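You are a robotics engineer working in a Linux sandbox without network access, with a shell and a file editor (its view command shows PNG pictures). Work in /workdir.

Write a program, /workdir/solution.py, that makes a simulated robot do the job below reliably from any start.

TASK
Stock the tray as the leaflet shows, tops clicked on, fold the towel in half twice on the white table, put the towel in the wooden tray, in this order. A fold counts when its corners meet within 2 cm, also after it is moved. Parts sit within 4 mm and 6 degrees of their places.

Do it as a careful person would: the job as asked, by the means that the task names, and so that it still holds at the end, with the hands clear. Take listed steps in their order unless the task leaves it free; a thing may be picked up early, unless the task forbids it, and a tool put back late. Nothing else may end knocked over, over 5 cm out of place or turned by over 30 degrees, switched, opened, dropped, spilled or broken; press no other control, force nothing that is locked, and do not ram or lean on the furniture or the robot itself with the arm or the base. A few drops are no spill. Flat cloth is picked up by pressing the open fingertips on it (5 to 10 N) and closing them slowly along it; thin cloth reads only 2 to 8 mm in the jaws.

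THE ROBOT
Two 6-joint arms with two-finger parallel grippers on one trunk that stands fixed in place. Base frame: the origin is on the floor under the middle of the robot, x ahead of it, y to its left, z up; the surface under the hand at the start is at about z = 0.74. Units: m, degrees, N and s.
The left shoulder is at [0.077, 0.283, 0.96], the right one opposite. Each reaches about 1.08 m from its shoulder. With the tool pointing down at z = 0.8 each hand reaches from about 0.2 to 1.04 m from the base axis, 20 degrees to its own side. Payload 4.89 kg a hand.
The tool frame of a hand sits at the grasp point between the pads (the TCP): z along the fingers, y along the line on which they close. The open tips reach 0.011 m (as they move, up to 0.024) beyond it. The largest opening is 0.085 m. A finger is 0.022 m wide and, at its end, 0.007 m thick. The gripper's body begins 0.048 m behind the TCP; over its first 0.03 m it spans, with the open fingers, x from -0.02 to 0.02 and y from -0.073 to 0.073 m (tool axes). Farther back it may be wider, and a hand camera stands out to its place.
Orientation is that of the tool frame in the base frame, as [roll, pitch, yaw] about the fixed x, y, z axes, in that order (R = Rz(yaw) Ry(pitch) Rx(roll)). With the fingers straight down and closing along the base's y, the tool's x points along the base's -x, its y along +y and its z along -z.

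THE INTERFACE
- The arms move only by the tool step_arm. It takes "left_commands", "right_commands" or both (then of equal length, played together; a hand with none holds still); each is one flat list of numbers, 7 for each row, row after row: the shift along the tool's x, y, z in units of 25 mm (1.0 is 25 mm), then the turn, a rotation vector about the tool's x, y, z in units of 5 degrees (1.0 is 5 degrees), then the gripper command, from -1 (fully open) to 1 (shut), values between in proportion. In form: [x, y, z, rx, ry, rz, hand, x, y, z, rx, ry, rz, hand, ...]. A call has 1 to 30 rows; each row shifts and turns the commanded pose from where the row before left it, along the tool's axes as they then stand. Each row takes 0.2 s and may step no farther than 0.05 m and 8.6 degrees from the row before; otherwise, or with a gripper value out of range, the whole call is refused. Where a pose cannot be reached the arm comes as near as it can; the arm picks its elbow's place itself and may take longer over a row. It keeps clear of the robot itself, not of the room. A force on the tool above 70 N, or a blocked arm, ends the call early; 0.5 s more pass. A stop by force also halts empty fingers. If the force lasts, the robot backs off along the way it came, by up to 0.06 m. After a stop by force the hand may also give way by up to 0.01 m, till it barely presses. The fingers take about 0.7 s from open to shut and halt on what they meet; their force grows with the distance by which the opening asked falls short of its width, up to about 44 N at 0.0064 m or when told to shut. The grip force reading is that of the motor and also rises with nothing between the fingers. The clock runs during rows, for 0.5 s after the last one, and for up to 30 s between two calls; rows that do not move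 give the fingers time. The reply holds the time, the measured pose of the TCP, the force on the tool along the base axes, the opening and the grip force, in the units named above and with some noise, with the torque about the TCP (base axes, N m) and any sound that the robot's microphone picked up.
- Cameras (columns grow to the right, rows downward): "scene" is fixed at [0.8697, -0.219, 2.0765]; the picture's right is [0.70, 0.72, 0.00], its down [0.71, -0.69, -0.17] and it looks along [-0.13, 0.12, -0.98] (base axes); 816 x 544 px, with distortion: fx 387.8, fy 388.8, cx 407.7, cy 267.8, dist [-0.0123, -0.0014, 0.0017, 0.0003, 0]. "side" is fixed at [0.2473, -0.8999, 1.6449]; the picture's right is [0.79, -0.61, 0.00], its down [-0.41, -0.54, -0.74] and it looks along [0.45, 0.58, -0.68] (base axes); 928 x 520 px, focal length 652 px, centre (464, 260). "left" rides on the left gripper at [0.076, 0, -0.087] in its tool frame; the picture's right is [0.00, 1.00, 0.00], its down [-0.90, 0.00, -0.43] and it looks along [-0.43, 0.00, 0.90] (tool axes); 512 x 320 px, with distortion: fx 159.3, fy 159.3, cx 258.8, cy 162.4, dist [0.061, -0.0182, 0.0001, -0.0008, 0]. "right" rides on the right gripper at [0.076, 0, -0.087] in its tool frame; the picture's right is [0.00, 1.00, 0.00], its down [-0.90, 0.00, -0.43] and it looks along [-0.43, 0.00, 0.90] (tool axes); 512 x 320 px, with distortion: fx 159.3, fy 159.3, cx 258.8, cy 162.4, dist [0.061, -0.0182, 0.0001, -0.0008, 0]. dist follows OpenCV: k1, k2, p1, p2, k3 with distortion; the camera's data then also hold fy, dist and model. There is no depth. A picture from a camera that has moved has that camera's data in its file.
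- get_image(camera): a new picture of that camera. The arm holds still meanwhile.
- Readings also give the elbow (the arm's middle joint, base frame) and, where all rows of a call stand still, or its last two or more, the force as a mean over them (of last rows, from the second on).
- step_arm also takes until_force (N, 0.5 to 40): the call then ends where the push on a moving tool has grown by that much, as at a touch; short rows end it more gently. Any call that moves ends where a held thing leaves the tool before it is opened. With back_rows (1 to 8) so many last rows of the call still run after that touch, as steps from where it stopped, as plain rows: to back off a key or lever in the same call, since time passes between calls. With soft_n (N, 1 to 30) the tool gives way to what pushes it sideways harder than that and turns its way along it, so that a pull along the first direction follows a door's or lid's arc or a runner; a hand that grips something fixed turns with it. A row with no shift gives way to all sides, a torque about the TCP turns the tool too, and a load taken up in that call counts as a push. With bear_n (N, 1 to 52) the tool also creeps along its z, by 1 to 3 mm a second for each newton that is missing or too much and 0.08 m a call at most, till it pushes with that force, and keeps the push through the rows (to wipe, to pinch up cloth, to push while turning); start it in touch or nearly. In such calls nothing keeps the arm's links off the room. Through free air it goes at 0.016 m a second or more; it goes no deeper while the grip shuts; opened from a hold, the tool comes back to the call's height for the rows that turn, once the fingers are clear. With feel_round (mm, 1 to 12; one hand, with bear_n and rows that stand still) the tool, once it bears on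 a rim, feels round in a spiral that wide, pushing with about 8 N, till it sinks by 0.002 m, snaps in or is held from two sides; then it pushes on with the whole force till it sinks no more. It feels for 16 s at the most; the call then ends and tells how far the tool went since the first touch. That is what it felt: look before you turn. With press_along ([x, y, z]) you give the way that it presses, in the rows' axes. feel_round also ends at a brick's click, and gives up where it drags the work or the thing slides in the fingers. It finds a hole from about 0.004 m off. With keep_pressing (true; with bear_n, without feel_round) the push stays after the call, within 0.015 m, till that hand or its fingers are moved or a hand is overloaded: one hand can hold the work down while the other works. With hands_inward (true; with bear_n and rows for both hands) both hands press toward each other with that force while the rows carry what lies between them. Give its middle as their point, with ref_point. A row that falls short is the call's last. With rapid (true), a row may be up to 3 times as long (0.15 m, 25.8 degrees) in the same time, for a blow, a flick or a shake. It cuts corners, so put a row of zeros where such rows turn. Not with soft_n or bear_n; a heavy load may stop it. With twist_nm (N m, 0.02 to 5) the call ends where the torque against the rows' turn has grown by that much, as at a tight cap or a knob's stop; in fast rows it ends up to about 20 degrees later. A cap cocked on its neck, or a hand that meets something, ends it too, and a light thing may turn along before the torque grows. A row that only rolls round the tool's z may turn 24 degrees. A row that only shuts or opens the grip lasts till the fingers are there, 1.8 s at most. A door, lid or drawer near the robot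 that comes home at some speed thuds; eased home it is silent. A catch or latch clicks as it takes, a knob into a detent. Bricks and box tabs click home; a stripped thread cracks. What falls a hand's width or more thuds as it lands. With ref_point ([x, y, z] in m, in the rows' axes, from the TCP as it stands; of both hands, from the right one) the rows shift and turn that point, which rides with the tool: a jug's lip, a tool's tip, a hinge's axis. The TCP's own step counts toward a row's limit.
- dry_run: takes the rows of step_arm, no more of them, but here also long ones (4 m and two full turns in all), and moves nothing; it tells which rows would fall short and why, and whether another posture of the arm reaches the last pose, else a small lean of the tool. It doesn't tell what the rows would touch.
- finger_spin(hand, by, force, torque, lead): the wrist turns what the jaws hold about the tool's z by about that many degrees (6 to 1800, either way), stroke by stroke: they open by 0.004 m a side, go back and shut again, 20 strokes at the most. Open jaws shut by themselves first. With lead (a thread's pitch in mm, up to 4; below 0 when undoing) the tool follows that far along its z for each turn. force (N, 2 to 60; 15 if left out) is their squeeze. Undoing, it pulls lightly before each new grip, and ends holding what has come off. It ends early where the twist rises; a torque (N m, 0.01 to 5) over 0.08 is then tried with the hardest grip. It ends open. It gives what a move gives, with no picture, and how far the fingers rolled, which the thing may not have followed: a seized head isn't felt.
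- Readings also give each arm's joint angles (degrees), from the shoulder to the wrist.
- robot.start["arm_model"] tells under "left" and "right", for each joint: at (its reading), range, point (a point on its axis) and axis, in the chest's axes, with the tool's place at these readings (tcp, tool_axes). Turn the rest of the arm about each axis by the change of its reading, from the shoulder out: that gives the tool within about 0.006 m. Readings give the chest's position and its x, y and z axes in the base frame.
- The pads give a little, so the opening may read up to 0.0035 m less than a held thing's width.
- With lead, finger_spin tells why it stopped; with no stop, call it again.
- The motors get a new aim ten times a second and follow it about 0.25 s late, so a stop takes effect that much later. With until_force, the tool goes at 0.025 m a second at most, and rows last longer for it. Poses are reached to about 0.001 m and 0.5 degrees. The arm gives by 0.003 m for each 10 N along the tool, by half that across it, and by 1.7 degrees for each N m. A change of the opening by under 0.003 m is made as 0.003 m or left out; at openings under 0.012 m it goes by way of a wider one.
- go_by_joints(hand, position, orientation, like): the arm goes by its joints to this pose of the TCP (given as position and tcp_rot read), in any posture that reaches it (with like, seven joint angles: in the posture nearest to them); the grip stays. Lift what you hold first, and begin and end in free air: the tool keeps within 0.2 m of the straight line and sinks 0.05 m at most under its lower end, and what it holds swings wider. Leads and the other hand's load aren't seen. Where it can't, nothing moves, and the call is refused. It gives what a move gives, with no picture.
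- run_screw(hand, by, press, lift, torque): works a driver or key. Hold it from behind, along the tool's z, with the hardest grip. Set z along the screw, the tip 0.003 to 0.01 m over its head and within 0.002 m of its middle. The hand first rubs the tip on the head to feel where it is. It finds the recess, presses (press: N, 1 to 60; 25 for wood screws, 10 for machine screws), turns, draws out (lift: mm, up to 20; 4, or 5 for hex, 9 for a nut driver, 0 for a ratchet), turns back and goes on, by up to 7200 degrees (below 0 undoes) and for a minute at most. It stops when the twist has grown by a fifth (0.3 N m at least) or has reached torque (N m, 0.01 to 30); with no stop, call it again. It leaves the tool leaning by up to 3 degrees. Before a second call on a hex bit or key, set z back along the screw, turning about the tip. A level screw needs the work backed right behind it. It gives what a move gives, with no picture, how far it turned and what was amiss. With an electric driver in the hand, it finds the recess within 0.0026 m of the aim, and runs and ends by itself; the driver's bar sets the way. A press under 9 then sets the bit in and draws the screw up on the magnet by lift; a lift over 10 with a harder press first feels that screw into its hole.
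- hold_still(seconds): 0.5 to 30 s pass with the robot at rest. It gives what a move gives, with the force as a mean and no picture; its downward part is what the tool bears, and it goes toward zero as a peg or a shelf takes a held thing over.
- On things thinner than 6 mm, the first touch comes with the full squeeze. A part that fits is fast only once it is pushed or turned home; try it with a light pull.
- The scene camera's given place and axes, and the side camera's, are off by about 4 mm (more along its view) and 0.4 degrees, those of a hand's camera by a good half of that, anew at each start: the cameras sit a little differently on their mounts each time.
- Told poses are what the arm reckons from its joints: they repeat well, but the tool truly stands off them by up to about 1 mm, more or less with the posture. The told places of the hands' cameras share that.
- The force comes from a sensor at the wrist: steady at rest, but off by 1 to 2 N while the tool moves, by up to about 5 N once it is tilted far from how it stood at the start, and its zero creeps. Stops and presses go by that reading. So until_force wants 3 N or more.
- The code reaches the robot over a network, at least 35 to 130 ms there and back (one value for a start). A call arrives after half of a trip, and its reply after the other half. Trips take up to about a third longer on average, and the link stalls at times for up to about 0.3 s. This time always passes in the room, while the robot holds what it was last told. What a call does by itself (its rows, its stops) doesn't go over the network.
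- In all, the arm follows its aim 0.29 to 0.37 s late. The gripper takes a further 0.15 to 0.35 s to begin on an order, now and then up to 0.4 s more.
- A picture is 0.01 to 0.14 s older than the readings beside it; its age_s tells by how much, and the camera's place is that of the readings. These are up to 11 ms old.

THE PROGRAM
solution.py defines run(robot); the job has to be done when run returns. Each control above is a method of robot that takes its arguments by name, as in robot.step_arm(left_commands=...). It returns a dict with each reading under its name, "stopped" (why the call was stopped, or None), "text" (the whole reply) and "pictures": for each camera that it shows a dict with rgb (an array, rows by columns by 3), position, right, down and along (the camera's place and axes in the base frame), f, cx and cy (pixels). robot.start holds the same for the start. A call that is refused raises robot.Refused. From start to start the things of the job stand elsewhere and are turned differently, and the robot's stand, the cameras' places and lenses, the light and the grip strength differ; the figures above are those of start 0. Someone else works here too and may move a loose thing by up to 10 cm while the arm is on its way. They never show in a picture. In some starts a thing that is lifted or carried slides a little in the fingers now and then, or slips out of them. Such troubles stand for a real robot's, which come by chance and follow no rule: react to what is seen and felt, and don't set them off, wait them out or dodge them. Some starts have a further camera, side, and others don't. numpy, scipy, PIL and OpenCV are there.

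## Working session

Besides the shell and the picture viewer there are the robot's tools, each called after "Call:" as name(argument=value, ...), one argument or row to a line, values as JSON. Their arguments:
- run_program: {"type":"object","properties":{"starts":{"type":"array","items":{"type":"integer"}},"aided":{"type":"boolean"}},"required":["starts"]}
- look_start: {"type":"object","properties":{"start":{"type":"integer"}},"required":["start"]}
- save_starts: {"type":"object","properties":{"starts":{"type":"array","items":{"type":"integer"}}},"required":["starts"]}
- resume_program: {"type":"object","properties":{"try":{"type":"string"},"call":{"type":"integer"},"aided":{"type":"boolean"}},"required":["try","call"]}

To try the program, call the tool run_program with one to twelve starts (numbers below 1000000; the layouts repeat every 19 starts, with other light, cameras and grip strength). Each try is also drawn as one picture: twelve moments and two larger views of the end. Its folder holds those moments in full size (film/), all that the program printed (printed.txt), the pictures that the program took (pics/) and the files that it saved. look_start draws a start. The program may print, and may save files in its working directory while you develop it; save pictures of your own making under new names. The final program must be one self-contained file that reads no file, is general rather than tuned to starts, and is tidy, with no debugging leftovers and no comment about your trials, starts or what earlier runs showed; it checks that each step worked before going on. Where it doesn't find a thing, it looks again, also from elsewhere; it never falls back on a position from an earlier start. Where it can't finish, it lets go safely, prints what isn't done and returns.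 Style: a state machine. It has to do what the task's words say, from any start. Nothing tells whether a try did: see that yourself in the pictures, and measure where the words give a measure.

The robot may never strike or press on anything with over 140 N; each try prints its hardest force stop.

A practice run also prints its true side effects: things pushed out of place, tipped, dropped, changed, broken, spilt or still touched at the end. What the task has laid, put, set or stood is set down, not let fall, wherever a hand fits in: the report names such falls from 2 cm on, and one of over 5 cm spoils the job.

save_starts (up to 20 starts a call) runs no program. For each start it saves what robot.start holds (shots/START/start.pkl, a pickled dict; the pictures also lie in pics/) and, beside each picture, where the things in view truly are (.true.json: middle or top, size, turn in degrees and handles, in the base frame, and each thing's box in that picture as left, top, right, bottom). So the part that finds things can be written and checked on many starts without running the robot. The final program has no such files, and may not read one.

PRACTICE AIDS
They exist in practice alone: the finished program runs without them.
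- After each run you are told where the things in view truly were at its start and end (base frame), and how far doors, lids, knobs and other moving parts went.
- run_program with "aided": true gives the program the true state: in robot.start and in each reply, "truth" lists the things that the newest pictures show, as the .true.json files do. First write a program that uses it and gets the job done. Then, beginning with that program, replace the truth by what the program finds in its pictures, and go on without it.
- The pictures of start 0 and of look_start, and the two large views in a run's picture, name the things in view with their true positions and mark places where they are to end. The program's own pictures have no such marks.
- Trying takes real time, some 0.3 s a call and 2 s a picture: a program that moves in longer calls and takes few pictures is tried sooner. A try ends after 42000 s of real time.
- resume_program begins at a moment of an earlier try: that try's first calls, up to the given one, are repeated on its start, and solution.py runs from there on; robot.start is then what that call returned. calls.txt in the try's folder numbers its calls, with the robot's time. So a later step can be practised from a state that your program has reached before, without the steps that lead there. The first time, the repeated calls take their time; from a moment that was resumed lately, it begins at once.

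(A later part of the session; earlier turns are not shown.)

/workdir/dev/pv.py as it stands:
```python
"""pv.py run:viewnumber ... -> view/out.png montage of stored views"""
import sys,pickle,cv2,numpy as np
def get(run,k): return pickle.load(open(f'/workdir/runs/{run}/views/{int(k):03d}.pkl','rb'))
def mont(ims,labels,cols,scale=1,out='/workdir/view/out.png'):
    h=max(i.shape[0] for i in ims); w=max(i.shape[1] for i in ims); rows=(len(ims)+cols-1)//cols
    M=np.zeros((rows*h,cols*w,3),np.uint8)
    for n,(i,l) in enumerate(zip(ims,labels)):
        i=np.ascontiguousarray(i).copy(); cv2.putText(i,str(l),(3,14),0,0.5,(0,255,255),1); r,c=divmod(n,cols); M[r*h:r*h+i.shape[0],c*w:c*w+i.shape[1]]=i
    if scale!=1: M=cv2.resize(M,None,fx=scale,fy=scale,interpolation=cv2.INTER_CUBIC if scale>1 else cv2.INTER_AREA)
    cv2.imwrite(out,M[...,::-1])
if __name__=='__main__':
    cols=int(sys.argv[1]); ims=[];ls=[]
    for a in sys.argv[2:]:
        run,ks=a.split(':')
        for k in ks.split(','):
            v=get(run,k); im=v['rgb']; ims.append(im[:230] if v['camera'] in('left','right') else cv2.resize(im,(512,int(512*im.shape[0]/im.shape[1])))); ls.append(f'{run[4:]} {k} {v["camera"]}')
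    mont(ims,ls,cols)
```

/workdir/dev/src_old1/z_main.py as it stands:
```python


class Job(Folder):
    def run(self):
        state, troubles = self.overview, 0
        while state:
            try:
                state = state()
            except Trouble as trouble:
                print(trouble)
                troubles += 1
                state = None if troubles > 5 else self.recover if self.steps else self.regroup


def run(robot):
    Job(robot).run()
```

```bash
cd /workdir && cat dev/src/a_geometry.py dev/src/e_worker.py dev/src/z_main.py
```

```text
import copy
import re
from collections import Counter
from dataclasses import dataclass
from itertools import product

import cv2
import numpy as np
from scipy.ndimage import gaussian_filter1d
from scipy.optimize import least_squares
from scipy.sparse import coo_matrix, csgraph
from scipy.spatial import cKDTree
from scipy.spatial.transform import Rotation, Slerp

HANDS = ("left", "right")
SIDE = {"left": 1.0, "right": -1.0}
OTHER = {"left": "right", "right": "left"}
AHEAD, LEFT, UP = np.eye(3)
OPEN = 0.085
CAMERA = np.array([0.076, 0.0, -0.087])
CAMERA_AXES = np.array([[0.0, 1.0, 0.0], [-0.902, 0.0, -0.431], [-0.431, 0.0, 0.902]])
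MOUNT_SPREAD = np.array([0.003, 0.003, 0.006, 0.005, 0.005, 0.005])

TABLE, TABLE_Z = np.array([0.70, 1.20]), 0.74
TRAY, TRAY_TOP, TRAY_FLOOR = np.array([0.28, 0.284]), 0.766, 0.746
WELLS = np.array([[0.102, 0.066 * k, 0.0] for k in (1.5, 0.5, -0.5, -1.5)])
HOLLOW, HOLLOW_MIDDLE = np.array([0.198, 0.27]), np.array([-0.034, 0.0, 0.0])
HOLDER = np.array([0.10, 0.044])


class Trouble(Exception):
    """A step did not turn out as it should."""


# ---------------------------------------------------------------- geometry

def unit(v):
    v = np.asarray(v, float)
    return v / (np.linalg.norm(v, axis=-1, keepdims=True) + 1e-12)


def heading(deg):
    return np.array([np.cos(np.radians(deg)), np.sin(np.radians(deg)), 0.0])


def bearing(v):
    return np.degrees(np.arctan2(v[1], v[0]))


def turn(axis, deg):
    return Rotation.from_rotvec(unit(axis) * np.radians(deg)).as_matrix()


def tool(yaw=0.0, pitch=0.0):
    """Fingers down and closing along y, swung forward by pitch, then turned by yaw."""
    return turn(UP, yaw) @ turn([0, 1, 0], -pitch) @ np.diag([-1.0, 1.0, -1.0])


def at(xy, z):
    return np.array([xy[0], xy[1], z], float)


def apart(a, b):
    """The level distance between two points."""
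    return float(np.hypot(a[0] - b[0], a[1] - b[1]))


def raised(pose, by):
    return pose[0] + by * UP, pose[1]


def angle_between(a, b):
    return np.degrees(np.arccos(np.clip((np.sum(a * b) - 1) / 2, -1, 1)))


def frame(axis):
    """A rotation whose z is the given axis."""
    z = unit(axis)
    x = unit(np.cross([0, 1, 0] if abs(z[1]) < 0.9 else [1, 0, 0], z))
    return np.c_[x, np.cross(z, x), z]


def circle(count):
    a = np.linspace(0, 2 * np.pi, count, endpoint=False)
    return np.c_[np.cos(a), np.sin(a), 0 * a]


def square(reach, step):
    a = np.arange(-reach, reach + step / 2, step)
    return np.stack(np.meshgrid(a, a, [0.0]), -1).reshape(-1, 3)


def ramp(value, low, high):
    return np.clip((value - low) / (high - low), 0, 1)


def effort(a, b):
    """The number of full-speed rows between two poses."""
    return max(np.linalg.norm(b[0] - a[0]) / 0.048, angle_between(a[1], b[1]) / 8.3)


def length(poses):
    return sum(effort(a, b) for a, b in zip(poses, poses[1:]))


def sweep(poses, count):
    """count poses, evenly spaced in effort, from just after the first pose to the last."""
    marks = np.cumsum([0.0] + [effort(a, b) + 1e-6 for a, b in zip(poses, poses[1:])])
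    ts = np.minimum(np.linspace(0, marks[-1], count + 1)[1:], marks[-1])
    places = np.array([np.interp(ts, marks, column) for column in np.array([p for p, _ in poses]).T]).T
    return list(zip(places, Slerp(marks, Rotation.from_matrix([R for _, R in poses]))(ts).as_matrix()))


# ---------------------------------------------------------------- the arms

def azimuth(hand, p):
    """The direction in which the arm lies when its hand hangs over p."""
    d = np.array(p[:2]) - [0.06, 0.42 * SIDE[hand]]
    return bearing(d) + SIDE[hand] * np.degrees(np.arcsin(0.134 / max(np.linalg.norm(d), 0.2)))


def posture(hand, pose, bend=16, fold=148):
    """The wrist's roll and the places of the elbow and the wrist joints; None if the pose is out of easy reach."""
    (p, R), side = pose, SIDE[hand]
    base, flange = np.array([0.06, 0.42 * side, 0.96]), p - 0.242 * R[:, 2]
    out = heading(azimuth(hand, flange))
    across = np.array([-out[1], out[0], 0.0])
    if apart(flange, base) < 0.2 or abs(R[:, 2] @ across) > 0.95:
        return None
    link = unit(np.cross(R[:, 2], across))
    wrist = flange - 0.1 * link
    x, z = (wrist - base) @ out, wrist[2] - base[2]
    elbow = np.arccos(np.clip((x * x + z * z - 0.425 ** 2 - 0.392 ** 2) / (2 * 0.425 * 0.392), -1, 1))
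    shoulder = np.arctan2(x, z) - np.arctan2(0.392 * np.sin(elbow), 0.425 + 0.392 * np.cos(elbow))
    nod = np.degrees(shoulder + elbow + np.arctan2(link[2], link @ out))
    roll = np.degrees(np.arctan2(R[:, 1] @ link, -R[:, 0] @ link))
    if not (bend < np.degrees(elbow) < fold and shoulder > -0.6 and -50 < nod < 255 and abs(roll) < 173 - bend / 2):
        return None
    return roll, np.array([base + 0.425 * (np.sin(shoulder) * out + np.cos(shoulder) * UP),
                           wrist + 0.127 * side * across, wrist, flange])


def leaning(hand, p, yaw=None):
    """The pose at p with the fingers down, or leaning outward just enough to be reached."""
    out = azimuth(hand, p)
    for lean in range(0, 91, 3):
        pose = np.array(p, float), turn(heading(out - 90), lean) @ tool(out if yaw is None else yaw)
        if posture(hand, pose, 26):
            break
    return pose


def within(hand, pose):
    """The pose, drawn in or pushed out just enough to be reached."""
    out = heading(azimuth(hand, pose[0]))
    shifted = [(pose[0] + d * out, pose[1]) for d in sorted(np.arange(-20, 11) / 100, key=abs)]
    return next((pose for pose in shifted if posture(hand, pose, 14)), pose)


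def tip_reach(opening):
    """How far the fingertips stand beyond the tool's origin."""
    return 0.025 - 0.014 * (opening / OPEN) ** 2.4


def hand_spheres(opening):
    """The fingers (first 18), the gripper's body, its camera and the wrist, as x, y, z, radius in tool axes."""
    tip, half = tip_reach(opening), opening / 2
    finger = [(x, half + 0.004, tip - d, 0.0045) for x in (-0.0075, 0, 0.0075) for d in (0.0045, 0.012)]
    finger += [(x, half + 0.006, tip - 0.022, 0.007) for x in (-0.005, 0.005)] + [(0, half + 0.009, tip - 0.035, 0.011)]
    knuckle = [(0, half + 0.014, tip - 0.049, 0.014), (0, 0.032 + 0.5 * half, -0.052, 0.02), (0, 0.045, -0.075, 0.022)]
    body = [(0, 0, -0.068, 0.021), (0, 0, -0.105, 0.042), (0, 0, -0.15, 0.045), (0, 0, -0.2, 0.05),
            (0.082, 0, -0.098, 0.028), (0.05, 0, -0.12, 0.015), (-0.048, 0, -0.13, 0.022)]
    return np.array([(x, s * y, z, r) for x, y, z, r in finger + knuckle for s in (-1, 1)] + body)


def carried(spheres, pose):
    return np.c_[spheres[:, :3] @ pose[1].T + pose[0], spheres[:, 3]]


def arm_spheres(hand, pose):
    """The forearm and the wrist; none if the pose is out of reach."""
    arm = posture(hand, pose, 0)
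    joints = np.vstack([np.linspace(*arm[1][:2], 6), arm[1][2:]]) if arm else np.zeros((0, 3))
    return np.c_[joints, np.full(len(joints), 0.062)]


def whole_arm(hand, pose):
    return np.vstack([arm_spheres(hand, pose), carried(hand_spheres(OPEN)[18:], pose)])


def between(a, b):
    """The least gap between two sets of spheres."""
    return (np.linalg.norm(a[:, None, :3] - b[:, :3], axis=-1) - a[:, 3:] - b[:, 3]).min(initial=1.0)


class Rig:
    """Moves the hands through poses given in the base frame."""

    def __init__(self, robot):
        self.robot, self.reply = robot, robot.start
        self.opening = {hand: OPEN if self.width(hand) > 0.08 else 0.0 for hand in HANDS}
        self.clicks = 0

    def pose(self, hand):
        R = Rotation.from_euler("xyz", self.reply[hand + "_tcp_rot"], degrees=True).as_matrix()
        return np.array(self.reply[hand + "_position"], float), R

    def width(self, hand):
        return self.reply[hand + "_width"]

    def listen(self, reply):
        self.clicks += bool(re.search("heard.*(click|snap)", reply["text"]))
        return reply

    def rows(self, hand, path, widths):
        return [[*R0.T @ (p - p0) / 0.025, *Rotation.from_matrix(R0.T @ R).as_rotvec(degrees=True) / 5, np.clip(1 - 2 * w / OPEN, -1, 1)]
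                for (p0, R0), (p, R), w in zip([self.pose(hand)] + path, path, widths)]

    def reaches(self, stages):
        """Whether both open hands can go through these stages, each a pose for either hand."""
        rows = {hand: self.rows(hand, [stage[hand] for stage in stages], [OPEN] * len(stages)) for hand in HANDS}
        return "fall short" not in self.robot.dry_run(**{hand + "_commands": np.ravel(r).tolist() for hand, r in rows.items()})["text"]

    def play(self, paths, openings=None, **options):
        """Runs one pose a row for each hand in paths. Returns why it was stopped, or None."""
        widths = {hand: np.broadcast_to((openings or {}).get(hand, self.opening[hand]), len(path)) for hand, path in paths.items()}
        rows = {hand: self.rows(hand, path, widths[hand]) for hand, path in paths.items()}
        for k in range(0, max(map(len, rows.values())), 30):
            commands = {hand + "_commands": np.ravel(r[k:k + 30]).tolist() for hand, r in rows.items()}
            self.reply = self.listen(self.robot.step_arm(**commands, **options))
            self.opening.update({hand: float(w[:k + 30][-1]) for hand, w in widths.items()})
            if self.reply["stopped"] or "out of reach" in self.reply["text"]:
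                return self.reply["stopped"] or "out of reach"
        return None

    def move(self, goals, pace=1.0, openings=None, rest=0, **options):
        """goals: for each hand the poses to pass through. pace: the share of the top speed."""
        ways = {hand: [self.pose(hand)] + list(poses) for hand, poses in goals.items()}
        count = int(max(map(length, ways.values())) / pace) + 1
        return self.play({hand: sweep(way, count) + way[-1:] * rest for hand, way in ways.items()}, openings, **options)

    def go(self, hand, *poses, opening=None, **options):
        return self.move({hand: poses}, openings=None if opening is None else {hand: opening}, **options)

    def shift(self, hand, by, **options):
        p, R = self.pose(hand)
        return self.go(hand, (p + by, R), **options)

    def settle(self, hands, rows=3):
        return self.play({hand: [self.pose(hand)] * rows for hand in hands})

    def grip(self, hand, opening, rows=1, **options):
        widths = np.linspace(min(self.width(hand), OPEN), opening, rows + 1)[1:]
        return self.play({hand: [self.pose(hand)] * rows}, {hand: widths}, **options)

    def press(self, hand, force, seconds, **options):
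        """Bears straight down with this force."""
        pose = self.pose(hand)
        return self.play({hand: [pose] * round(seconds / 0.2)}, bear_n=force, press_along=(-pose[1][2]).tolist(), **options)

    def picture(self, camera):
        return self.listen(self.robot.get_image(camera=camera))["pictures"][camera]


# ---------------------------------------------------------------- looking, going, taking and setting down

ORIGIN = np.zeros(3), np.eye(3)


class Worker:
    def __init__(self, robot):
        self.rig, self.room = Rig(robot), None
        self.mount = {camera: np.zeros(6) for camera in ("left", "right", "scene", "side")}
        self.held, self.taken, self.fallen, self.missed = dict.fromkeys(HANDS), {}, set(), []

    def view(self, camera):
        view = View(self.rig.picture(camera), self.mount[camera])
        for hand in HANDS:
            pose, spheres = self.rig.pose(hand), hand_spheres(min(self.rig.width(hand), OPEN))
            view.hide(carried(spheres[:-5] if hand == camera else spheres, pose) + [0, 0, 0, 0.002])
            if hand != camera:
                view.hide(arm_spheres(hand, pose) + [0, 0, 0, 0.008])
        return view

    def bulk(self, hand, opening=0.0):
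        """The spheres of a hand with what it holds, or with all the room between its fingers, in tool axes."""
        width = min(max(self.rig.width(hand), opening), OPEN)
        inner = [self.held[hand].spheres()] if self.held[hand] else [hand_spheres(share * width)[:18] for share in (0, 0.33, 0.66)]
        return np.vstack([hand_spheres(width)] + inner)

    def way(self, hand, goal, opening=0.0):
        plan = self.room.low_way if self.held[hand] else self.room.way
        return plan(hand, self.rig.pose(hand), goal, self.bulk(hand, opening))

    def travel(self, opening=None, **goals):
        """Takes the named hands to their poses over whatever is in the way; an idle hand makes room first."""
        ways = {hand: self.way(hand, goal, opening or 0.0) for hand, goal in goals.items()}
        for hand, way in ways.items():
            idle, there = OTHER[hand], whole_arm(OTHER[hand], self.rig.pose(OTHER[hand]))
            if idle not in goals and goals[hand] is not PARKED[hand] and effort(self.rig.pose(idle), PARKED[idle]) > 0.5 \
                    and min(between(whole_arm(hand, pose), there) for pose in sweep(way, 12)) < 0.1:
                self.travel(**{idle: PARKED[idle]})
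        openings = {}
        for hand in ways if opening is not None else ():
            if opening > self.rig.opening[hand] and ways[hand][0][0][2] > self.rig.pose(hand)[0][2] + 0.01:
                self.rig.go(hand, ways[hand].pop(0))
            openings[hand] = opening
        self.follow(ways, openings)

    def follow(self, ways, openings):
        def short():
            return max(np.linalg.norm(self.rig.pose(hand)[0] - way[-1][0]) for hand, way in ways.items())

        stopped = self.rig.move(ways, 0.45 if any(self.held[hand] for hand in ways) else 1.0, openings, rest=1)
        if not stopped and short() > 0.002:
            stopped = self.rig.settle(ways)
        if stopped or short() > 0.012:
            raise Trouble(f"a hand did not get where it should ({stopped})")

    def safe(self, hand, p, R=None):
        """The pose at p, raised till it is well clear of everything."""
        for rise in np.arange(0, 0.2, 0.02):
            pose = leaning(hand, p + rise * UP, 0) if R is None else (p + rise * UP, R)
            if self.room.clearance(hand, [pose], hand_spheres(OPEN)) > 0.025:
                return pose
        return PARKED[hand]

    def examine(self, hand, part, like, opening=OPEN):
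        """Looks at a part from close above and corrects its pose. Returns whether it is there."""
        room, misses = self.room, 0
        for _ in range(4):
            point = part.point(part.kind.telling) if part.upright or part.name == "pourer" else part.middle()
            distance = 0.17 if part.lying and part.name != "pourer" else 0.125
            self.travel(opening, **{hand: room.lookout(hand, point, like, opening, distance + 0.02 * misses)})
            view = self.view(hand)
            if part.name == "pourer":
                chart = Chart(point - 0.045, point + 0.045, 0.001)
                plug = chart.peaks(likeness("pourer", chart, view)[0] * chart.near(point, 0.025))[0][1]
                seen = fit_part([view], "pourer", resting("pourer", room.ground(plug)), 0.0048)
            else:
                seen = fit_part([view], part.name, resting(part.name, room.ground(point), part.name in self.fallen), 0.02)
            if seen.score < part.kind.sure:
                if misses:
                    return False
                like, misses = turn(UP, -50 * SIDE[hand]) @ like, 1
                continue
            off = apart(seen.foot, part.foot)
            part.foot, part.axes, part.score = seen.foot, seen.axes, seen.score
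            if off < (0.005 if part.name in self.fallen else 0.015):
                break
        return True

    def has(self, hand):
        """Whether the hand still holds its part."""
        return self.held[hand] is not None and self.rig.width(hand) > self.taken[hand].width / 2

    def lower(self, hand, pose):
        """Goes down to a pose, slowly at the end, till something bears. Returns how far above the pose that was."""
        if not self.rig.go(hand, raised(pose, 0.004), pace=0.1, until_force=5):
            self.rig.go(hand, raised(pose, -0.009), pace=0.03, until_force=4)
        return self.rig.pose(hand)[0][2] - pose[0][2]

    def shut_on(self, hand, part, grasp):
        """Shuts the jaws on a part and notes how it sits in them."""
        self.rig.grip(hand, 0.0)
        if not grasp.width - 0.0055 < self.rig.width(hand) < grasp.width + 0.003:
            self.missed.append(part.middle())
            self.rig.grip(hand, grasp.opening)
            raise Trouble(f"the {part.name} is not in the jaws")
        held = part.moved(self.rig.pose(hand), ORIGIN)
        self.held[hand] = Part(part.name, held.foot * [1, 0, 1], frame(held.axes[:, 2] * [1, 0, 1]))
        self.taken[hand] = grasp

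    def take(self, hand, part, grasp):
        self.travel(grasp.opening, **{hand: raised(grasp.pose, part.posts()[:, 3].max() + 0.04 - grasp.pose[0][2])})
        if self.rig.go(hand, grasp.pose, pace=0.1, until_force=6, rest=1):
            self.rig.shift(hand, 0.05 * UP)
            raise Trouble(f"the fingers met something on the way to the {part.name}")
        self.shut_on(hand, part, grasp)
        self.room.loose.remove(part)
        self.rig.shift(hand, 0.01 * UP, pace=0.15)

    def let_go(self, hand):
        """Opens the hand a little and draws it back along its fingers, till they are clear of the part."""
        depth = tip_reach(0) + 0.012 - self.held[hand].spheres()[:, 2].min()
        self.rig.grip(hand, self.rig.width(hand) + 0.016, rows=3)
        self.held[hand] = None
        self.rig.shift(hand, -depth * self.rig.pose(hand)[1][:, 2], pace=0.4)


# ---------------------------------------------------------------- the whole job

PATIENCE = 14       # troubles borne in the stocking, and as many again with the towel


class Job(Folder):
    def run(self):
        state, troubles, rounds = self.overview, Counter(), Counter()
        while state:
            try:
                rounds[state.__name__] += 1
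                if rounds[state.__name__] > {"uncover": 4, "make_room": 8}.get(state.__name__, 80):
                    raise Trouble(f"{state.__name__} does not help")
                state = state()
            except (Trouble, self.rig.robot.Refused) as trouble:
                print(trouble)
                troubles[bool(self.steps)] += 1
                if troubles[bool(self.steps)] > PATIENCE:
                    return self.give_up()
                state = self.regroup if not self.steps else self.overview if state in (self.overview, self.calibrate) else self.recover

    def give_up(self):
        """Lets go safely and tells what is not done."""
        undone = [f"the {name} for well {well + 1}" for name, well in self.steps] + ["a fold of the towel"] * (2 - self.folds)
        print("Not done: " + ", ".join(undone + ["the towel in the tray"]))
        for hand in HANDS if self.room else ():
            try:
                if self.has(hand):
                    self.set_down(hand)
                elif self.holds(hand):
                    self.lay_heap(hand, self.spot(0.2))
                self.travel(OPEN, **{hand: PARKED[hand]})
            except (Trouble, self.rig.robot.Refused) as trouble:
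                print(trouble)


def run(robot):
    Job(robot).run()
```

```bash
cd /workdir && cat dev/hooks.py dev/at.py dev/flow.py dev/rng.sh dev/ld.py; ls runs | tail -20
```

```text
# ======== development hooks
import time as _time, pickle as _pickle, functools as _ft, os as _os, traceback as _tb
_LOG = open('log.txt', 'w'); _T0 = _time.time(); _J = []; _N = [0]; _LIMIT = [4200]
def log(*a):
    print(f'[{_time.time()-_T0:.0f}|{_J[0].rig.reply["time"] if _J else 0:.0f}|c{_N[0]}]', *a, file=_LOG, flush=True)
def _mm(v): return np.round(np.array(v) * 1000, 1).tolist()
class _Robot:
    def __init__(s, r): s.r = r; s.start = r.start; s.truth = r.start.get('truth'); s.n = 0
    def __getattr__(s, k):
        f = getattr(s.r, k)
        def g(**kw):
            if _time.time() - _T0 > _LIMIT[0]: raise TimeoutError('dev time limit')
            r = f(**kw); _N[0] += 1
            if k == 'get_image':
                s.truth = r.get('truth'); s.n += 1
                return r
            if k == 'dry_run':
                log('    dry_run', r['text'][:150]); return r
            extra = [l[:170] for l in r['text'].split('\n') if not l.startswith(('left_', 'right_', 'chest', 'time')) and 'joints allow' not in l and 'as was asked' not in l]
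            opts = {a: b for a, b in kw.items() if 'commands' not in a and a != 'press_along'}
            hs = [h for h in HANDS if h + '_commands' in kw] or HANDS
            log('   ', k, len(kw.get(hs[0] + '_commands', [])) // 7, opts or '', *[f"{h[0].upper()} {_mm(r[h+'_position'])} F{r[h+'_contact_force']} w{r[h+'_width']*1000:.1f}" for h in hs], extra or '')
            return r
        return g
    Refused = property(lambda s: s.r.Refused)
def _wrap(cls, name, after=None):
    f = getattr(cls, name)
    @_ft.wraps(f)
    def g(self, *a, **k):
        if after is None: log('STATE', name, getattr(self, 'steps', [])[:1])
        try: r = f(self, *a, **k)
        except Trouble as t:
            log('TROUBLE in', name, t); raise
        if after: after(self, r, *a, **k)
        return r
    setattr(cls, name, g)
_TN = {'oil': 'oil cruet', 'vinegar': 'vinegar cruet', 'salt': 'salt shaker', 'pepper': 'pepper shaker', 'top': 'shaker top', 'pourer': 'pourer'}
def _err(self, part):
    T = [t for t in (self.rig.robot.truth or []) if t['name'] == _TN[part.name] and 'centre' in t]
    if not T: return ''
    c = part.point(part.kind.shape.height / 2); t = min(T, key=lambda t: np.linalg.norm(c - t['centre']))
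    return f"err {_mm(c - t['centre'])} tilt {t['tilt']}"
def _save_view(self, v, camera):
    k = self.rig.robot.n
    st = dict(v.__dict__); st['rgb'] = v.rgb.astype(np.uint8); st['free'] = v.free > 0; del st['slopes']
    st.update(camera=camera, poses={h: self.rig.pose(h) for h in HANDS}, widths={h: self.rig.width(h) for h in HANDS}, truth=self.rig.robot.truth)
    _os.makedirs('views', exist_ok=True); _pickle.dump(st, open(f'views/{k:03d}.pkl', 'wb')); log('    view', k, camera)
_wrap(Worker, 'view', _save_view)
_wrap(Worker, 'examine', lambda s, r, hand, part, *a, **k: log('  examine', hand, part.name, r, _mm(part.foot), f'dir {bearing(part.axes[:,2]):.0f} score {part.score:.2f}', _err(s, part)))
_wrap(Worker, 'lower', lambda s, r, *a, **k: log('  lower', _mm(r)))
_wrap(Stocker, 'inventory', lambda s, r, views: log('  inventory', [(p.name, _mm(p.foot[:2]), round(float(p.score), 2)) for p in s.room.loose], 'tray', np.round(s.room.tray, 4), 'table', np.round(s.room.table, 4), {k: _mm(m) for k, m in s.mount.items()}))
def _towel():
    for t in _J[0].rig.robot.truth or []:
        if t['name'] == 'towel' and 'own_corners' in t: return np.array(t['own_corners'])
def _i(v): return np.round(np.array(v) * 1000).astype(int).tolist()
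def _near(p):
    c = _towel()
    if c is None: return ''
    k = np.linalg.norm(c - p, axis=1).argmin(); return f'c{k} err {_i(p - c[k])}'
_wrap(Cloth, 'corner', lambda s, r, o: log('  corner', o, _i(r.point), r.pattern, 'flaw', r.flaw, _near(r.point)))
_wrap(Cloth, 'uppermost', lambda s, r, o, n, p: log('  uppermost', o, _i(r.point), _i(r.pattern), 'flaw', r.flaw, _near(r.point)))
_wrap(Cloth, 'stacked', lambda s, r, o: log('  stacked', o, _i(r.point), _i(r.pattern), 'flaw', r.flaw, _near(r.point)))
_wrap(Cloth, 'flattened', lambda s, r, o, n, p: log('  flattened', o, _i(r), 'near', _i(n), _near(r)))
_wrap(Cloth, 'beyond', lambda s, r, *a: log('  beyond', _i(r)))
_wrap(ClothWorker, 'stretch', lambda s, r, most: log('  stretch', _i(r)))
_wrap(ClothWorker, 'pinch', lambda s, r, hand, p, *a: log('  pinch', hand, r, _i(p), _mm(s.rig.width(hand))))
_wrap(ClothWorker, 'scoop', lambda s, r, l: log('  scoop', r, [_mm(s.rig.width(h)) for h in HANDS]))
_le = lowest_end
def lowest_end(views, top):
    r = _le(views, top)
    if len(views) > 1: log('  lowest_end', r[0] is not None and (_i(r[0]), _i(top[2] - r[0][2]), _near(r[0])), _i(r[1]))
    return r
def _truth(self, *a):
    if not self.rig.robot.start.get('truth') and not _os.environ.get('PICS'): return
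    for cam in ('scene', 'side'):
        if cam in self.rig.robot.start['pictures']:
            self.view(cam); c = _towel()
            if c is not None: break
    if c is None: return log('  TRUE none')
    hs = []
    for h in HANDS:
        if self.holds(h):
            d = c - self.tip(h); k = np.linalg.norm(d, axis=1).argmin(); hs.append(f'{h[0].upper()}:c{k}{_i(d[k] @ self.rig.pose(h)[1])}')
    log('  TRUE', str(_i(c - self.spot(0))).replace(' ', ''), *hs)
_TOWEL = 'hang take_tip lay_diagonal take_flap spread leave_flat take_edge lay_out fold_over turn_round stow finish uncover'.split()
for _n in STATES:
    if _n in _TOWEL: _wrap(Job, _n, _truth)
    _wrap(Job, _n)
def _dump(job, name):
    room = dict(job.room.__dict__); room['loose'] = [p.__dict__ for p in room['loose']]; 
    rest = {k: v for k, v in job.__dict__.items() if k in ('fallen', 'grips', 'lines', 'holder', 'rounds', 'turns', 'folds', 'points', 'stack', 'neat', 'lag', 'dip', 'pinches', 'missed')}
    cs = {k: {h: c.__dict__ for h, c in getattr(job, k).items()} for k in ('corners', 'under', 'laid')}
    _pickle.dump(dict(room=room, mount=job.mount, steps=job.steps, opening=job.rig.opening, rest=rest, cs=cs), open(name, 'wb'))
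def _load(job, name):
    d = _pickle.load(open(name, 'rb')); job.room = Room(None, None, None, None); job.room.__dict__.update(d['room'])
    job.room.loose = [Part(**p) for p in job.room.loose]
    job.mount, job.steps, job.rig.opening = d['mount'], d['steps'], d['opening']
    job.__dict__.update(d.get('rest', {}))
    for k, v in d.get('cs', {}).items(): setattr(job, k, {h: Corner(**c) for h, c in v.items()})
def _dumping(name):
    f = getattr(Job, name)
    @_ft.wraps(f)
    def g(self):
        _dump(self, f'state_{_N[0]}.pkl'); return f(self)
    setattr(Job, name, g)
for _n in 'choose survey gather hang lay_diagonal spread take_edge lay_out check_fold turn_round stow'.split(): _dumping(_n)
def run(robot):
    job = Job(_Robot(robot)); _J.append(job)
    try: job.run()
    except Exception:
        log(_tb.format_exc()); print(_tb.format_exc()[-300:])
def _resume(robot, file, state, patience=1, prep=None):
    global PATIENCE
    PATIENCE = patience
    job = Job(_Robot(robot)); _J.append(job); _load(job, '/workdir/runs/' + file)
    job.rig.opening = {h: job.rig.width(h) if job.rig.width(h) > 0.012 else 0.0 for h in HANDS}
    if prep: prep(job)
    job.overview = getattr(job, state)
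    try: job.run()
    except Exception:
        log(_tb.format_exc()); print(_tb.format_exc()[-300:])
def _auto(robot, cases, patience=1, prep=None):
    """cases: (run, call, state); picks the one whose time fits"""
    def when(run, call): return float(open(f'/workdir/runs/{run}/calls.txt').read().split('\n')[call - 1].split()[1])
    run, call, state = min(cases, key=lambda c: abs(when(*c[:2]) - robot.start['time']))
    _resume(robot, f'{run}/state_{call}.pkl', state, patience, prep)
"""at.py cols mode run:call,call -> views just after these calls. mode: top (first two hand views, rectified), scene (last fixed view before, rectified), raw"""
import sys,re; sys.path.insert(0,'/workdir/dev')
from ld import *
import pv,os
def views_of(run): return [(int(m.group(1)),int(m.group(2)),m.group(3)) for m in re.finditer(r'\|c(\d+)\]\s+view (\d+) (\w+)',open(f'/workdir/runs/{run}/log.txt').read())]
def lane(run,ks,step=float(os.environ.get('STEP',.00125)),box=eval(os.environ.get('BOX','(-.04,.36,-.2,.2)'))):
    J=state(states(run)[-1]); o=J.spot(0); vs=[view(run,k) for k in ks]
    ch=Chart(o[:2]+[box[0],box[2]],o[:2]+[box[1],box[3]],step); tot=0;W=1e-9
    for v in vs:
        col,seen=ch.draw(v,.743); w=(seen+1e-4)*(col.sum(2)>0)*np.exp(-(np.linalg.norm(ch.xy-v.position[:2],axis=-1)/.07)**2/4) if len(vs)>1 else np.ones_like(seen); tot=tot+col*w[...,None]; W=W+w[...,None]
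    im=np.ascontiguousarray(np.uint8(np.clip(tot/W*200,0,255))[::-1,::-1])
    t=[t for v in vs for t in (v.truth or []) if t['name']=='towel' and 'own_corners' in t]
    for i,p in enumerate(np.array(t[0]['own_corners']) if t else []):
        q=((p[:2]-ch.low)/step); q=(int(im.shape[1]-1-q[1]),int(im.shape[0]-1-q[0])); cv2.circle(im,q,3,(0,160,0),1); cv2.putText(im,str(i),(q[0]+4,q[1]+(i-1)*6),0,.4,(0,160,0),1)
    return im
if __name__=='__main__':
    ims=[];ls=[];mode=sys.argv[2]
    for a in sys.argv[3:]:
        run,cs=a.split(':'); V=views_of(run)
        for c in map(int,cs.split(',')):
            hand=[k for cc,k,cam in V if cc>c and cam in HANDS][:2]; fixed=[k for cc,k,cam in V if cc<=c and cam not in HANDS][-1:]
            if mode=='raw':
                for k in hand: ims.append(view(run,k).rgb.astype(np.uint8)); ls.append(f'{run[4:]} c{c} v{k}')
            else: ims.append(lane(run,hand if mode=='top' else fixed)); ls.append(f'{run[4:]} c{c}')
    pv.mont(ims,ls,int(sys.argv[1]))
"""flow.py RUN -> towel state sequence, short"""
import sys,re,glob
AB=dict(gather='G',hang='h',take_tip='t',swap='s',lay_diagonal='D',take_flap='F',spread='S',leave_flat='L',take_edge='E',lay_out='O',fold_over='FOLD',check_fold='ck',turn_round='TURN',stow='STOW',check_tray='ct',finish='FIN',regroup='|')
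for f in sorted(glob.glob(f'/workdir/runs/{sys.argv[1]}_start*/log.txt')):
    out=''; on=False
    for l in open(f):
        m=re.search(r'\|c(\d+)\] STATE (\w+)',l)
        if m:
            on|=m.group(2) in AB and '[]' in l
            if on and m.group(2) in AB:
                a=AB[m.group(2)]; out+=a if a in 'hts|' else f' {a}{m.group(1) if a!="ck" else ""} '
        m=re.search(r'TROUBLE in (\w+) (.*)',l)
        if m and on: out+='!'+{'got':'away','near':'edge','corner of':'nocorner','third':'third','tray':'tray','come up':'pinch','slide':'slide','not where':'where','short edge':'short','lie flat':'flat','reach':'reach','meet':'meet','':'?'}[next(k for k in('got','near','corner of','third','tray','come up','slide','not where','short edge','lie flat','reach','meet','') if k in m.group(2))]+' '
    print(f.split('/')[3][4:],re.sub(' +',' ',out))
#!/bin/bash
# rng.sh RUN A B [width]
awk -F'|c' -v A=$2 -v B=$3 '{split($2,a,"]"); if (a[1]>=A && a[1]<=B) print}' /workdir/runs/$1/log.txt | sed -E "s/'(stops so far|hardest press)[^']*',? ?//g; s/ \[\]$//; s/^\[[0-9]+\|/[/; s/ +/ /g" | cut -c1-${4:-200}
import sys,pickle,glob,time; sys.path.insert(0,'/workdir/dev')
from core import *
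import core
def state(f):
    d=pickle.load(open(f,'rb')); room=Room(None,None,None,None); room.__dict__.update(d['room']); room.loose=[Part(**p) for p in room.loose]; room.done=list(d['room'].get('placed',d['room'].get('done')))
    class J(Job):
        def __init__(s): s.fallen=set(); s.room=room; s.mount=d['mount']; s.steps=d['steps']
    return J()
def states(run): return sorted(glob.glob(f'/workdir/runs/{run}/state_*.pkl'),key=lambda f:int(f.split('_')[-1][:-4]))
def view(run,k):
    d=pickle.load(open(f'/workdir/runs/{run}/views/{int(k):03d}.pkl','rb')); v=View.__new__(View); v.__dict__.update(d)
    v.rgb=v.rgb.astype(np.float32); v.free=v.free.astype(np.float32); v.slopes=slopes(v.rgb); return v
017_start7
017_start8
017_start9
018_start11
019_start0
020_start0
021_start11
022_start11
023_start19
023_start20
023_start22
023_start25
023_start26
023_start27
023_start29
023_start31
023_start32
023_start35
023_start36
023_start37
```

```bash
cd /workdir && python dev/flow.py 023; dev/rng.sh 023_start22 344 400 230 | grep -v "view " | head -80
```

```text
start19  G252 htsht D289 F295 S305 L313 E317 O335 L343 E347 O372 L380 E384 O409 L417 E421 O439 L447 E451 !flat !flat | G455 htsht D492 F498 S508 L516 E520 O545 L553 E557 O575 L583 E587 O605 L613 E617 O635 L643 E647 !flat !flat | G651 htsht D688 F694 
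start20  G394 htsht D432 F438 S448 L456 E460 O477 FOLD484 ck TURN496 E501 O518 FOLD525 !edge !edge | G539 htsht D577 F583 S593 L601 E605 O629 L637 E641 O665 L673 E677 O694 L702 E706 O723 L731 E735 !flat !flat | G739 ht!reach !reach |ht!reach !reach |ht!reach !reach |ht!reach !reach |ht!reach !reach 
start22  G263 htshtsht D316 F322 S332 L340 E344 !slide !slide | G376 htsht D413 F419 S434 L442 E446 O477 L485 E489 E515 !slide !slide | G547 htshtshtsht D614 F620 S630 L638 E642 O659 
start25  G253 htshtshtsht D321 F327 S342 L350 E354 O371 FOLD378 ck TURN390 E395 O412 FOLD419 ck E431 STOW448 ct454 FIN458 
start26  G287 htsht D325 F331 S341 L349 E353 O377 FOLD384 ck TURN396 E401 !edge !edge | G405 htsht D443 F449 S459 L467 E471 O495 L503 E507 O531 L539 E543 O560 L568 E572 O589 FOLD596 ck TURN608 E613 O630 FOLD637 ck E649 STOW666 ct672 FIN676 
start27  G294 htsht D331 F337 S347 L355 E359 !edge !edge | G363 ht!reach !reach |ht!reach !reach |ht!reach !reach |ht!reach !reach |ht!reach !reach |ht!reach !reach 
start29  G238 htshtshtshtshtsht!nocorner !nocorner | G331 htshtsht D383 F389 S399 L407 E411 O435 FOLD442 ck TURN454 E459 O476 FOLD483 ck E495 STOW512 ct518 FIN522 
start31  G286 htshtshtsht D353 F359 S369 L377 E381 !slide !slide | G413 httshtsht D480 F486 S496 L504 E508 !slide !slide | G540 httsht D586 F592 S602 L610 E614 !slide !slide | G646 htsht D683 
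start32  G290 htshtsht D343 F349 S359 L367 E371 O395 L403 E407 O424 L432 E436 O453 L461 E465 O482 L490 E494 !flat !flat | G498 htsht D535 F541 !where !where |htshtsht D588 F594 S604 L612 E616 O640 FOLD647 ck TURN659 E664 !edge !edge | G668 hts!away |htsht
start35  G293 htsht D331 F337 S347 L355 E359 !edge !edge | G363 ht D386 !away !away |ht D401 F407 S417 L425 E429 O455 FOLD462 ck !meet | G475 htsht D513 F519 S529 L537 E541 O560 L568 E572 O591 FOLD598 ck !meet | G611 htsht D649 F655 S665 
start36 
start37  G261 htshtshtsht D330 F336 S346 L354 E358 O382 FOLD389 ck TURN401 E406 O423 FOLD430 ck E442 STOW459 ct465 FIN469 
[766|c344] TRUE [[81,206,1],[66,-87,9],[276,-42,32],[241,126,59]]
[766|c344] STATE take_edge
[766|c345] step_arm 9 L [539.3, 136.5, 939.3] F[0.0, -0.4, -0.4] w30.0 R [540.1, -203.3, 940.4] F[-0.4, 0.2, 0.0] w30.0 
[769|c347] corner 135 [515, 174, 741] (0.0075, 0.0305) flaw 0 c0 err [0, 1, 0]
[769|c347] corner 225 [575, -122, 741] (0.0305, 0.0075) flaw 352 c1 err [75, -2, -8]
[769|c348] step_arm 6 L [570.4, 145.3, 778.0] F[0.2, -0.3, 0.2] w0.0 R [629.4, -92.9, 776.9] F[-0.2, -0.3, 0.6] w0.0 
[771|c349] step_arm 8 {'until_force': 3} L [570.5, 145.1, 766.0] F[-0.3, -0.4, 0.9] w0.0 R [629.8, -93.0, 766.5] F[-0.1, -0.1, 2.2] w0.0 
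[773|c350] step_arm 5 {'bear_n': 4} L [570.6, 144.9, 765.9] F[-0.5, 0.3, 4.5] w0.0 R [629.8, -92.7, 766.2] F[-0.2, -1.3, 5.0] w0.0 
[775|c351] step_arm 16 {'bear_n': 4} L [473.1, 89.8, 765.9] F[0.6, 0.0, 2.4] w0.0 R [474.7, -154.5, 766.2] F[2.3, 1.5, 7.6] w0.0 
[779|c352] step_arm 5 L [493.8, 136.7, 939.9] F[-0.2, -0.4, -0.6] w0.0 R [492.9, -202.7, 937.2] F[-0.6, 0.5, 0.1] w0.0 
[780|c354] flattened 135 [423, 128, 741] near [419, 127, 741] c0 err [-2, -1, 4]
[780|c355] step_arm 5 L [477.1, 97.3, 776.9] F[0.1, -0.2, -0.1] w0.0 R [478.8, -115.2, 777.2] F[0.2, 0.2, 0.5] w0.0 
[782|c356] step_arm 8 {'until_force': 3} L [477.3, 97.1, 766.3] F[0.0, -0.7, 0.3] w0.0 R [478.1, -114.2, 766.5] F[0.1, 0.2, 2.4] w0.0 
[784|c357] step_arm 5 {'bear_n': 4} L [477.4, 97.1, 766.1] F[-0.1, -0.7, 2.6] w0.0 R [478.1, -114.3, 766.2] F[-0.1, 0.1, 3.8] w0.0 
[786|c358] step_arm 5 {'bear_n': 4} L [473.2, 87.7, 766.0] F[0.1, -1.9, 2.2] w0.0 R [473.5, -151.5, 765.8] F[0.3, 5.5, 10.8] w0.0 
[788|c359] step_arm 5 L [493.6, 137.5, 939.3] F[-0.1, 0.0, -1.2] w0.0 R [493.1, -203.9, 936.2] F[-0.7, 0.6, 0.2] w0.0 
[790|c361] flattened 135 [403, 95, 741] near [418, 93, 741] c0 err [-13, 1, 25]
[790|c362] step_arm 5 L [457.7, 65.9, 776.8] F[0.7, 0.0, -0.2] w0.0 R [491.3, -188.5, 777.2] F[-0.1, 0.3, 0.6] w0.0 
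[792|c363] step_arm 8 {'until_force': 3} L [457.8, 65.8, 766.7] F[0.2, -0.3, 0.2] w0.0 R [491.5, -188.5, 766.9] F[-0.3, 0.0, 1.7] w0.0 
[794|c364] step_arm 5 {'bear_n': 4} L [458.1, 65.2, 766.3] F[-0.4, -0.3, 2.5] w0.0 R [491.5, -188.1, 766.5] F[-0.7, -0.6, 5.3] w0.0 
[795|c365] step_arm 5 {'bear_n': 4} L [473.8, 87.2, 766.1] F[-1.5, -1.6, 7.3] w0.0 R [473.4, -155.0, 768.3] F[0.3, -0.3, 0.8] w0.0 
[797|c366] step_arm 5 L [493.0, 137.3, 936.6] F[0.1, -0.4, -0.6] w0.0 R [493.5, -202.7, 940.0] F[-0.6, 0.6, 0.1] w0.0 
[799|c368] flattened 135 [418, 121, 741] near [420, 117, 741] c0 err [-1, 1, 8]
[799|c369] step_arm 5 L [473.1, 91.7, 777.4] F[-0.1, -0.4, 0.1] w0.0 R [477.5, -137.2, 777.2] F[-0.2, 0.1, 0.4] w0.0 
[801|c370] step_arm 8 {'until_force': 3} L [473.6, 90.8, 766.3] F[0.1, -0.7, 0.6] w0.0 R [477.9, -137.0, 766.5] F[-0.3, -0.1, 1.9] w0.0 
[803|c371] step_arm 5 {'bear_n': 4} L [473.7, 90.8, 766.1] F[-0.4, -0.1, 4.1] w0.0 R [477.9, -137.0, 766.2] F[-0.3, 0.2, 3.9] w0.0 
[805|c372] step_arm 3 {'bear_n': 4} L [473.1, 88.4, 765.9] F[-0.1, -0.4, 2.4] w0.0 R [473.4, -152.7, 766.2] F[0.5, 3.4, 8.0] w0.0 
[806|c373] step_arm 5 L [494.1, 136.7, 938.7] F[0.0, -0.5, -0.9] w0.0 R [493.1, -202.8, 936.8] F[-1.0, 0.4, -0.1] w0.0 
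[808|c375] flattened 135 [405, 106, 741] near [418, 101, 741] c0 err [-11, 1, 22]
[808|c375] TROUBLE in take_edge the towel does not slide to the table's edge
[808|c375] TROUBLE in take_edge the towel does not slide to the table's edge
[808|c375] STATE regroup
[808|c376] step_arm 1 L [493.8, 136.5, 950.2] F[-0.1, -0.7, -0.7] w0.0 R [493.7, -202.9, 950.4] F[-0.2, 0.3, 0.3] w0.0 
[809|c376] STATE gather
[809|c377] step_arm 5 L [634.8, 186.7, 1040.0] F[0.1, -0.6, -0.6] w85.2 R [633.8, -253.8, 1039.1] F[-1.3, 0.1, 0.1] w85.2 
[811|c381] step_arm 10 L [494.0, -43.0, 888.8] F[0.0, -0.4, -1.0] w85.2 R [358.7, -498.5, 1149.9] F[-0.1, 0.5, 0.3] w85.2 
[814|c382] step_arm 3 L [494.2, -44.4, 816.6] F[0.0, -0.3, -1.0] w70.4 
[816|c383] step_arm 17 {'until_force': 4} L [494.3, -44.0, 760.4] F[-1.0, -0.1, 1.3] w70.4 
[820|c384] step_arm 11 {'bear_n': 7} L [494.9, -44.6, 770.2] F[-0.6, -1.5, 9.9] w7.6 
[824|c384] pinch left True [494, -44] 7.6
[824|c384] STATE hang
[824|c385] step_arm 30 L [721.7, 23.1, 1548.4] F[-1.2, 0.5, -1.7] w4.4 R [585.3, -79.8, 1186.2] F[-0.3, 1.5, -3.0] w85.2 
[831|c386] step_arm 4 L [733.7, 26.9, 1573.4] F[-1.1, -0.4, -1.8] w4.4 R [592.8, -65.5, 1187.6] F[-0.5, 1.3, -2.9] w85.2 
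[833|c387] TRUE [[398,4,577],[385,80,506],[368,12,702],[375,60,849]] L:c3[-40, 26, 35]
[833|c387] STATE take_tip
[833|c389] step_arm 6 R [629.6, 11.8, 1304.6] F[-1.3, 2.1, -3.8] w85.2 
[835|c391] step_arm 6 R [649.1, -50.0, 1304.6] F[-0.5, 2.2, -2.9] w85.2 
[837|c393] step_arm 6 R [698.0, -93.8, 1305.6] F[-0.3, 1.9, -1.9] w85.2 
[839|c394] lowest_end ([815, 46, 1270], 294, 'c1 err [-1, -6, 24]') [50, 68, 77]
[839|c395] step_arm 14 R [811.2, 46.1, 1229.3] F[-2.4, 3.3, -3.6] w85.2 
[843|c396] step_arm 6 R [811.8, 46.2, 1288.0] F[-2.2, 3.1, -3.8] w85.2 
[845|c397] step_arm 6 R [811.7, 46.2, 1288.1] F[-2.0, 2.9, -3.9] w2.0 
[853|c398] TRUE [[396,21,575],[396,91,509],[365,16,701],[375,60,850]] L:c3[-41, 26, 35] R:c1[39, 11, -6]
[853|c398] STATE swap
[853|c399] step_arm 15 L [713.8, 124.5, 1178.1] F[-0.2, -0.3, -0.9] w4.4 R [713.8, -70.5, 1277.3] F[0.6, 1.0, -1.5] w2.0 
[857|c400] step_arm 1 L [713.9, 124.6, 1177.8] F[-0.6, -0.1, -0.7] w85.2 
[859|c400] STATE hang
```

```bash
cd /workdir && dev/rng.sh 023_start31 508 540 230 | grep -v "view " | head -50; STEP=.0016 python dev/at.py 5 top 023_start22:344,352,359,366,373 023_start31:508,516,523,530,537
```

```text
[1081|c508] TRUE [[43,203,1],[-3,-88,6],[216,-174,13],[255,66,25]]
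[1081|c508] STATE take_edge
[1081|c509] step_arm 9 L [540.2, 136.1, 939.3] F[-0.1, -0.3, 0.5] w30.1 R [541.3, -202.9, 939.6] F[0.4, 0.6, 0.5] w29.4 
[1084|c511] corner 135 [481, 170, 741] (0.0075, 0.0305) flaw 0 c0 err [3, 0, 0]
[1084|c511] corner 225 [560, -136, 741] (0.0075, 0.015) flaw inf c2 err [-91, 71, -12]
[1084|c512] step_arm 6 L [535.9, 139.7, 777.9] F[0.4, 0.4, 0.8] w0.0 R [613.9, -105.7, 777.9] F[-0.6, -0.3, 1.3] w0.0 
[1086|c513] step_arm 8 {'until_force': 3} L [535.6, 140.5, 766.7] F[0.1, 0.1, 0.3] w0.0 R [614.1, -106.7, 767.2] F[-1.3, -0.3, 2.9] w0.0 
[1088|c514] step_arm 5 {'bear_n': 4} L [536.1, 139.5, 765.7] F[-0.4, 0.9, 3.3] w0.0 R [614.1, -106.7, 767.1] F[-1.4, -0.5, 4.0] w0.0 
[1090|c515] step_arm 14 {'bear_n': 4} L [473.8, 94.4, 765.7] F[0.8, 0.3, 1.9] w0.0 R [474.6, -160.7, 766.8] F[0.2, 1.3, 6.4] w0.0 
[1093|c516] step_arm 5 L [494.6, 137.0, 940.0] F[-0.3, -0.1, 0.2] w0.0 R [494.0, -201.7, 937.7] F[-0.1, 0.3, 0.4] w0.0 
[1095|c518] flattened 135 [420, 139, 741] near [424, 133, 741] c0 err [-9, -2, 12]
[1095|c519] step_arm 5 L [475.5, 109.3, 776.7] F[0.3, 0.4, 0.6] w0.0 R [493.5, -201.6, 777.1] F[-0.7, -0.3, 1.4] w0.0 
[1097|c520] step_arm 8 {'until_force': 3} L [475.4, 108.4, 767.0] F[0.3, 0.3, 0.1] w0.0 R [493.7, -201.8, 767.9] F[-1.1, 0.0, 2.3] w0.0 
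[1098|c521] step_arm 5 {'bear_n': 4} L [475.7, 108.3, 765.7] F[-0.9, 0.6, 5.1] w0.0 R [493.4, -201.1, 767.5] F[-0.5, -1.1, 3.1] w0.0 
[1100|c522] step_arm 5 {'bear_n': 4} L [474.1, 95.1, 765.7] F[-0.3, 1.0, 2.6] w0.0 R [474.7, -162.0, 770.1] F[-0.7, -0.5, 0.6] w0.0 
[1102|c523] step_arm 5 L [495.0, 136.4, 939.2] F[-0.1, -0.2, 0.1] w0.0 R [493.7, -202.2, 939.9] F[0.0, 0.7, 0.0] w0.0 
[1104|c525] flattened 135 [426, 152, 741] near [422, 148, 741] c0 err [-2, 1, 4]
[1104|c526] step_arm 5 L [480.0, 119.4, 777.5] F[0.0, 0.7, 0.4] w0.0 R [482.2, -179.7, 777.2] F[-1.3, 0.2, 1.3] w0.0 
[1106|c527] step_arm 8 {'until_force': 3} L [480.2, 118.3, 767.8] F[0.2, 0.9, 0.3] w0.0 R [482.2, -179.0, 768.2] F[-1.3, -0.1, 3.1] w0.0 
[1107|c528] step_arm 5 {'bear_n': 4} L [480.8, 117.7, 765.7] F[-0.6, 1.5, 4.9] w0.0 R [482.1, -179.1, 767.9] F[-0.8, 0.0, 4.0] w0.0 
[1109|c529] step_arm 3 {'bear_n': 4} L [474.0, 95.6, 766.8] F[0.0, 0.9, 0.0] w0.0 R [473.9, -161.2, 768.8] F[-0.7, 0.1, 0.5] w0.0 
[1110|c530] step_arm 5 L [494.0, 138.4, 940.5] F[-0.4, -0.4, -0.4] w0.0 R [494.9, -202.9, 940.2] F[-0.3, 0.9, 0.1] w0.0 
[1112|c532] flattened 135 [427, 160, 741] near [422, 155, 741] c0 err [-3, 1, 3]
[1112|c533] step_arm 5 L [480.1, 125.0, 777.3] F[0.2, 0.7, 0.5] w0.0 R [477.4, -148.9, 777.0] F[-1.6, -0.1, 0.7] w0.0 
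[1114|c534] step_arm 8 {'until_force': 3} L [479.9, 125.1, 766.3] F[0.1, 0.4, -0.2] w0.0 R [477.4, -148.8, 767.3] F[-1.6, 0.1, 3.6] w0.0 
[1116|c535] step_arm 5 {'bear_n': 4} L [480.2, 124.3, 765.4] F[-0.4, 1.6, 4.4] w0.0 R [477.3, -148.9, 767.3] F[-1.4, 0.3, 4.1] w0.0 
[1118|c536] step_arm 4 {'bear_n': 4} L [474.0, 95.5, 767.0] F[0.2, 1.1, 0.4] w0.0 R [474.8, -160.9, 767.2] F[-0.9, 1.6, 6.6] w0.0 
[1119|c537] step_arm 5 L [493.7, 137.3, 940.7] F[-0.4, -0.5, -0.1] w0.0 R [494.3, -202.0, 938.1] F[-0.5, 0.1, 0.3] w0.0 
[1121|c539] flattened 135 [502, 104, 741] near [490, 95, 741] c0 err [72, -45, 11]
[1121|c539] TROUBLE in take_edge the towel does not slide to the table's edge
[1121|c539] TROUBLE in take_edge the towel does not slide to the table's edge
[1121|c539] STATE regroup
[1121|c540] step_arm 1 L [493.5, 137.4, 949.5] F[-0.4, -0.1, 0.3] w0.0 R [494.6, -201.9, 950.3] F[-0.6, 0.9, 0.2] w0.0 
[1122|c540] STATE gather
```

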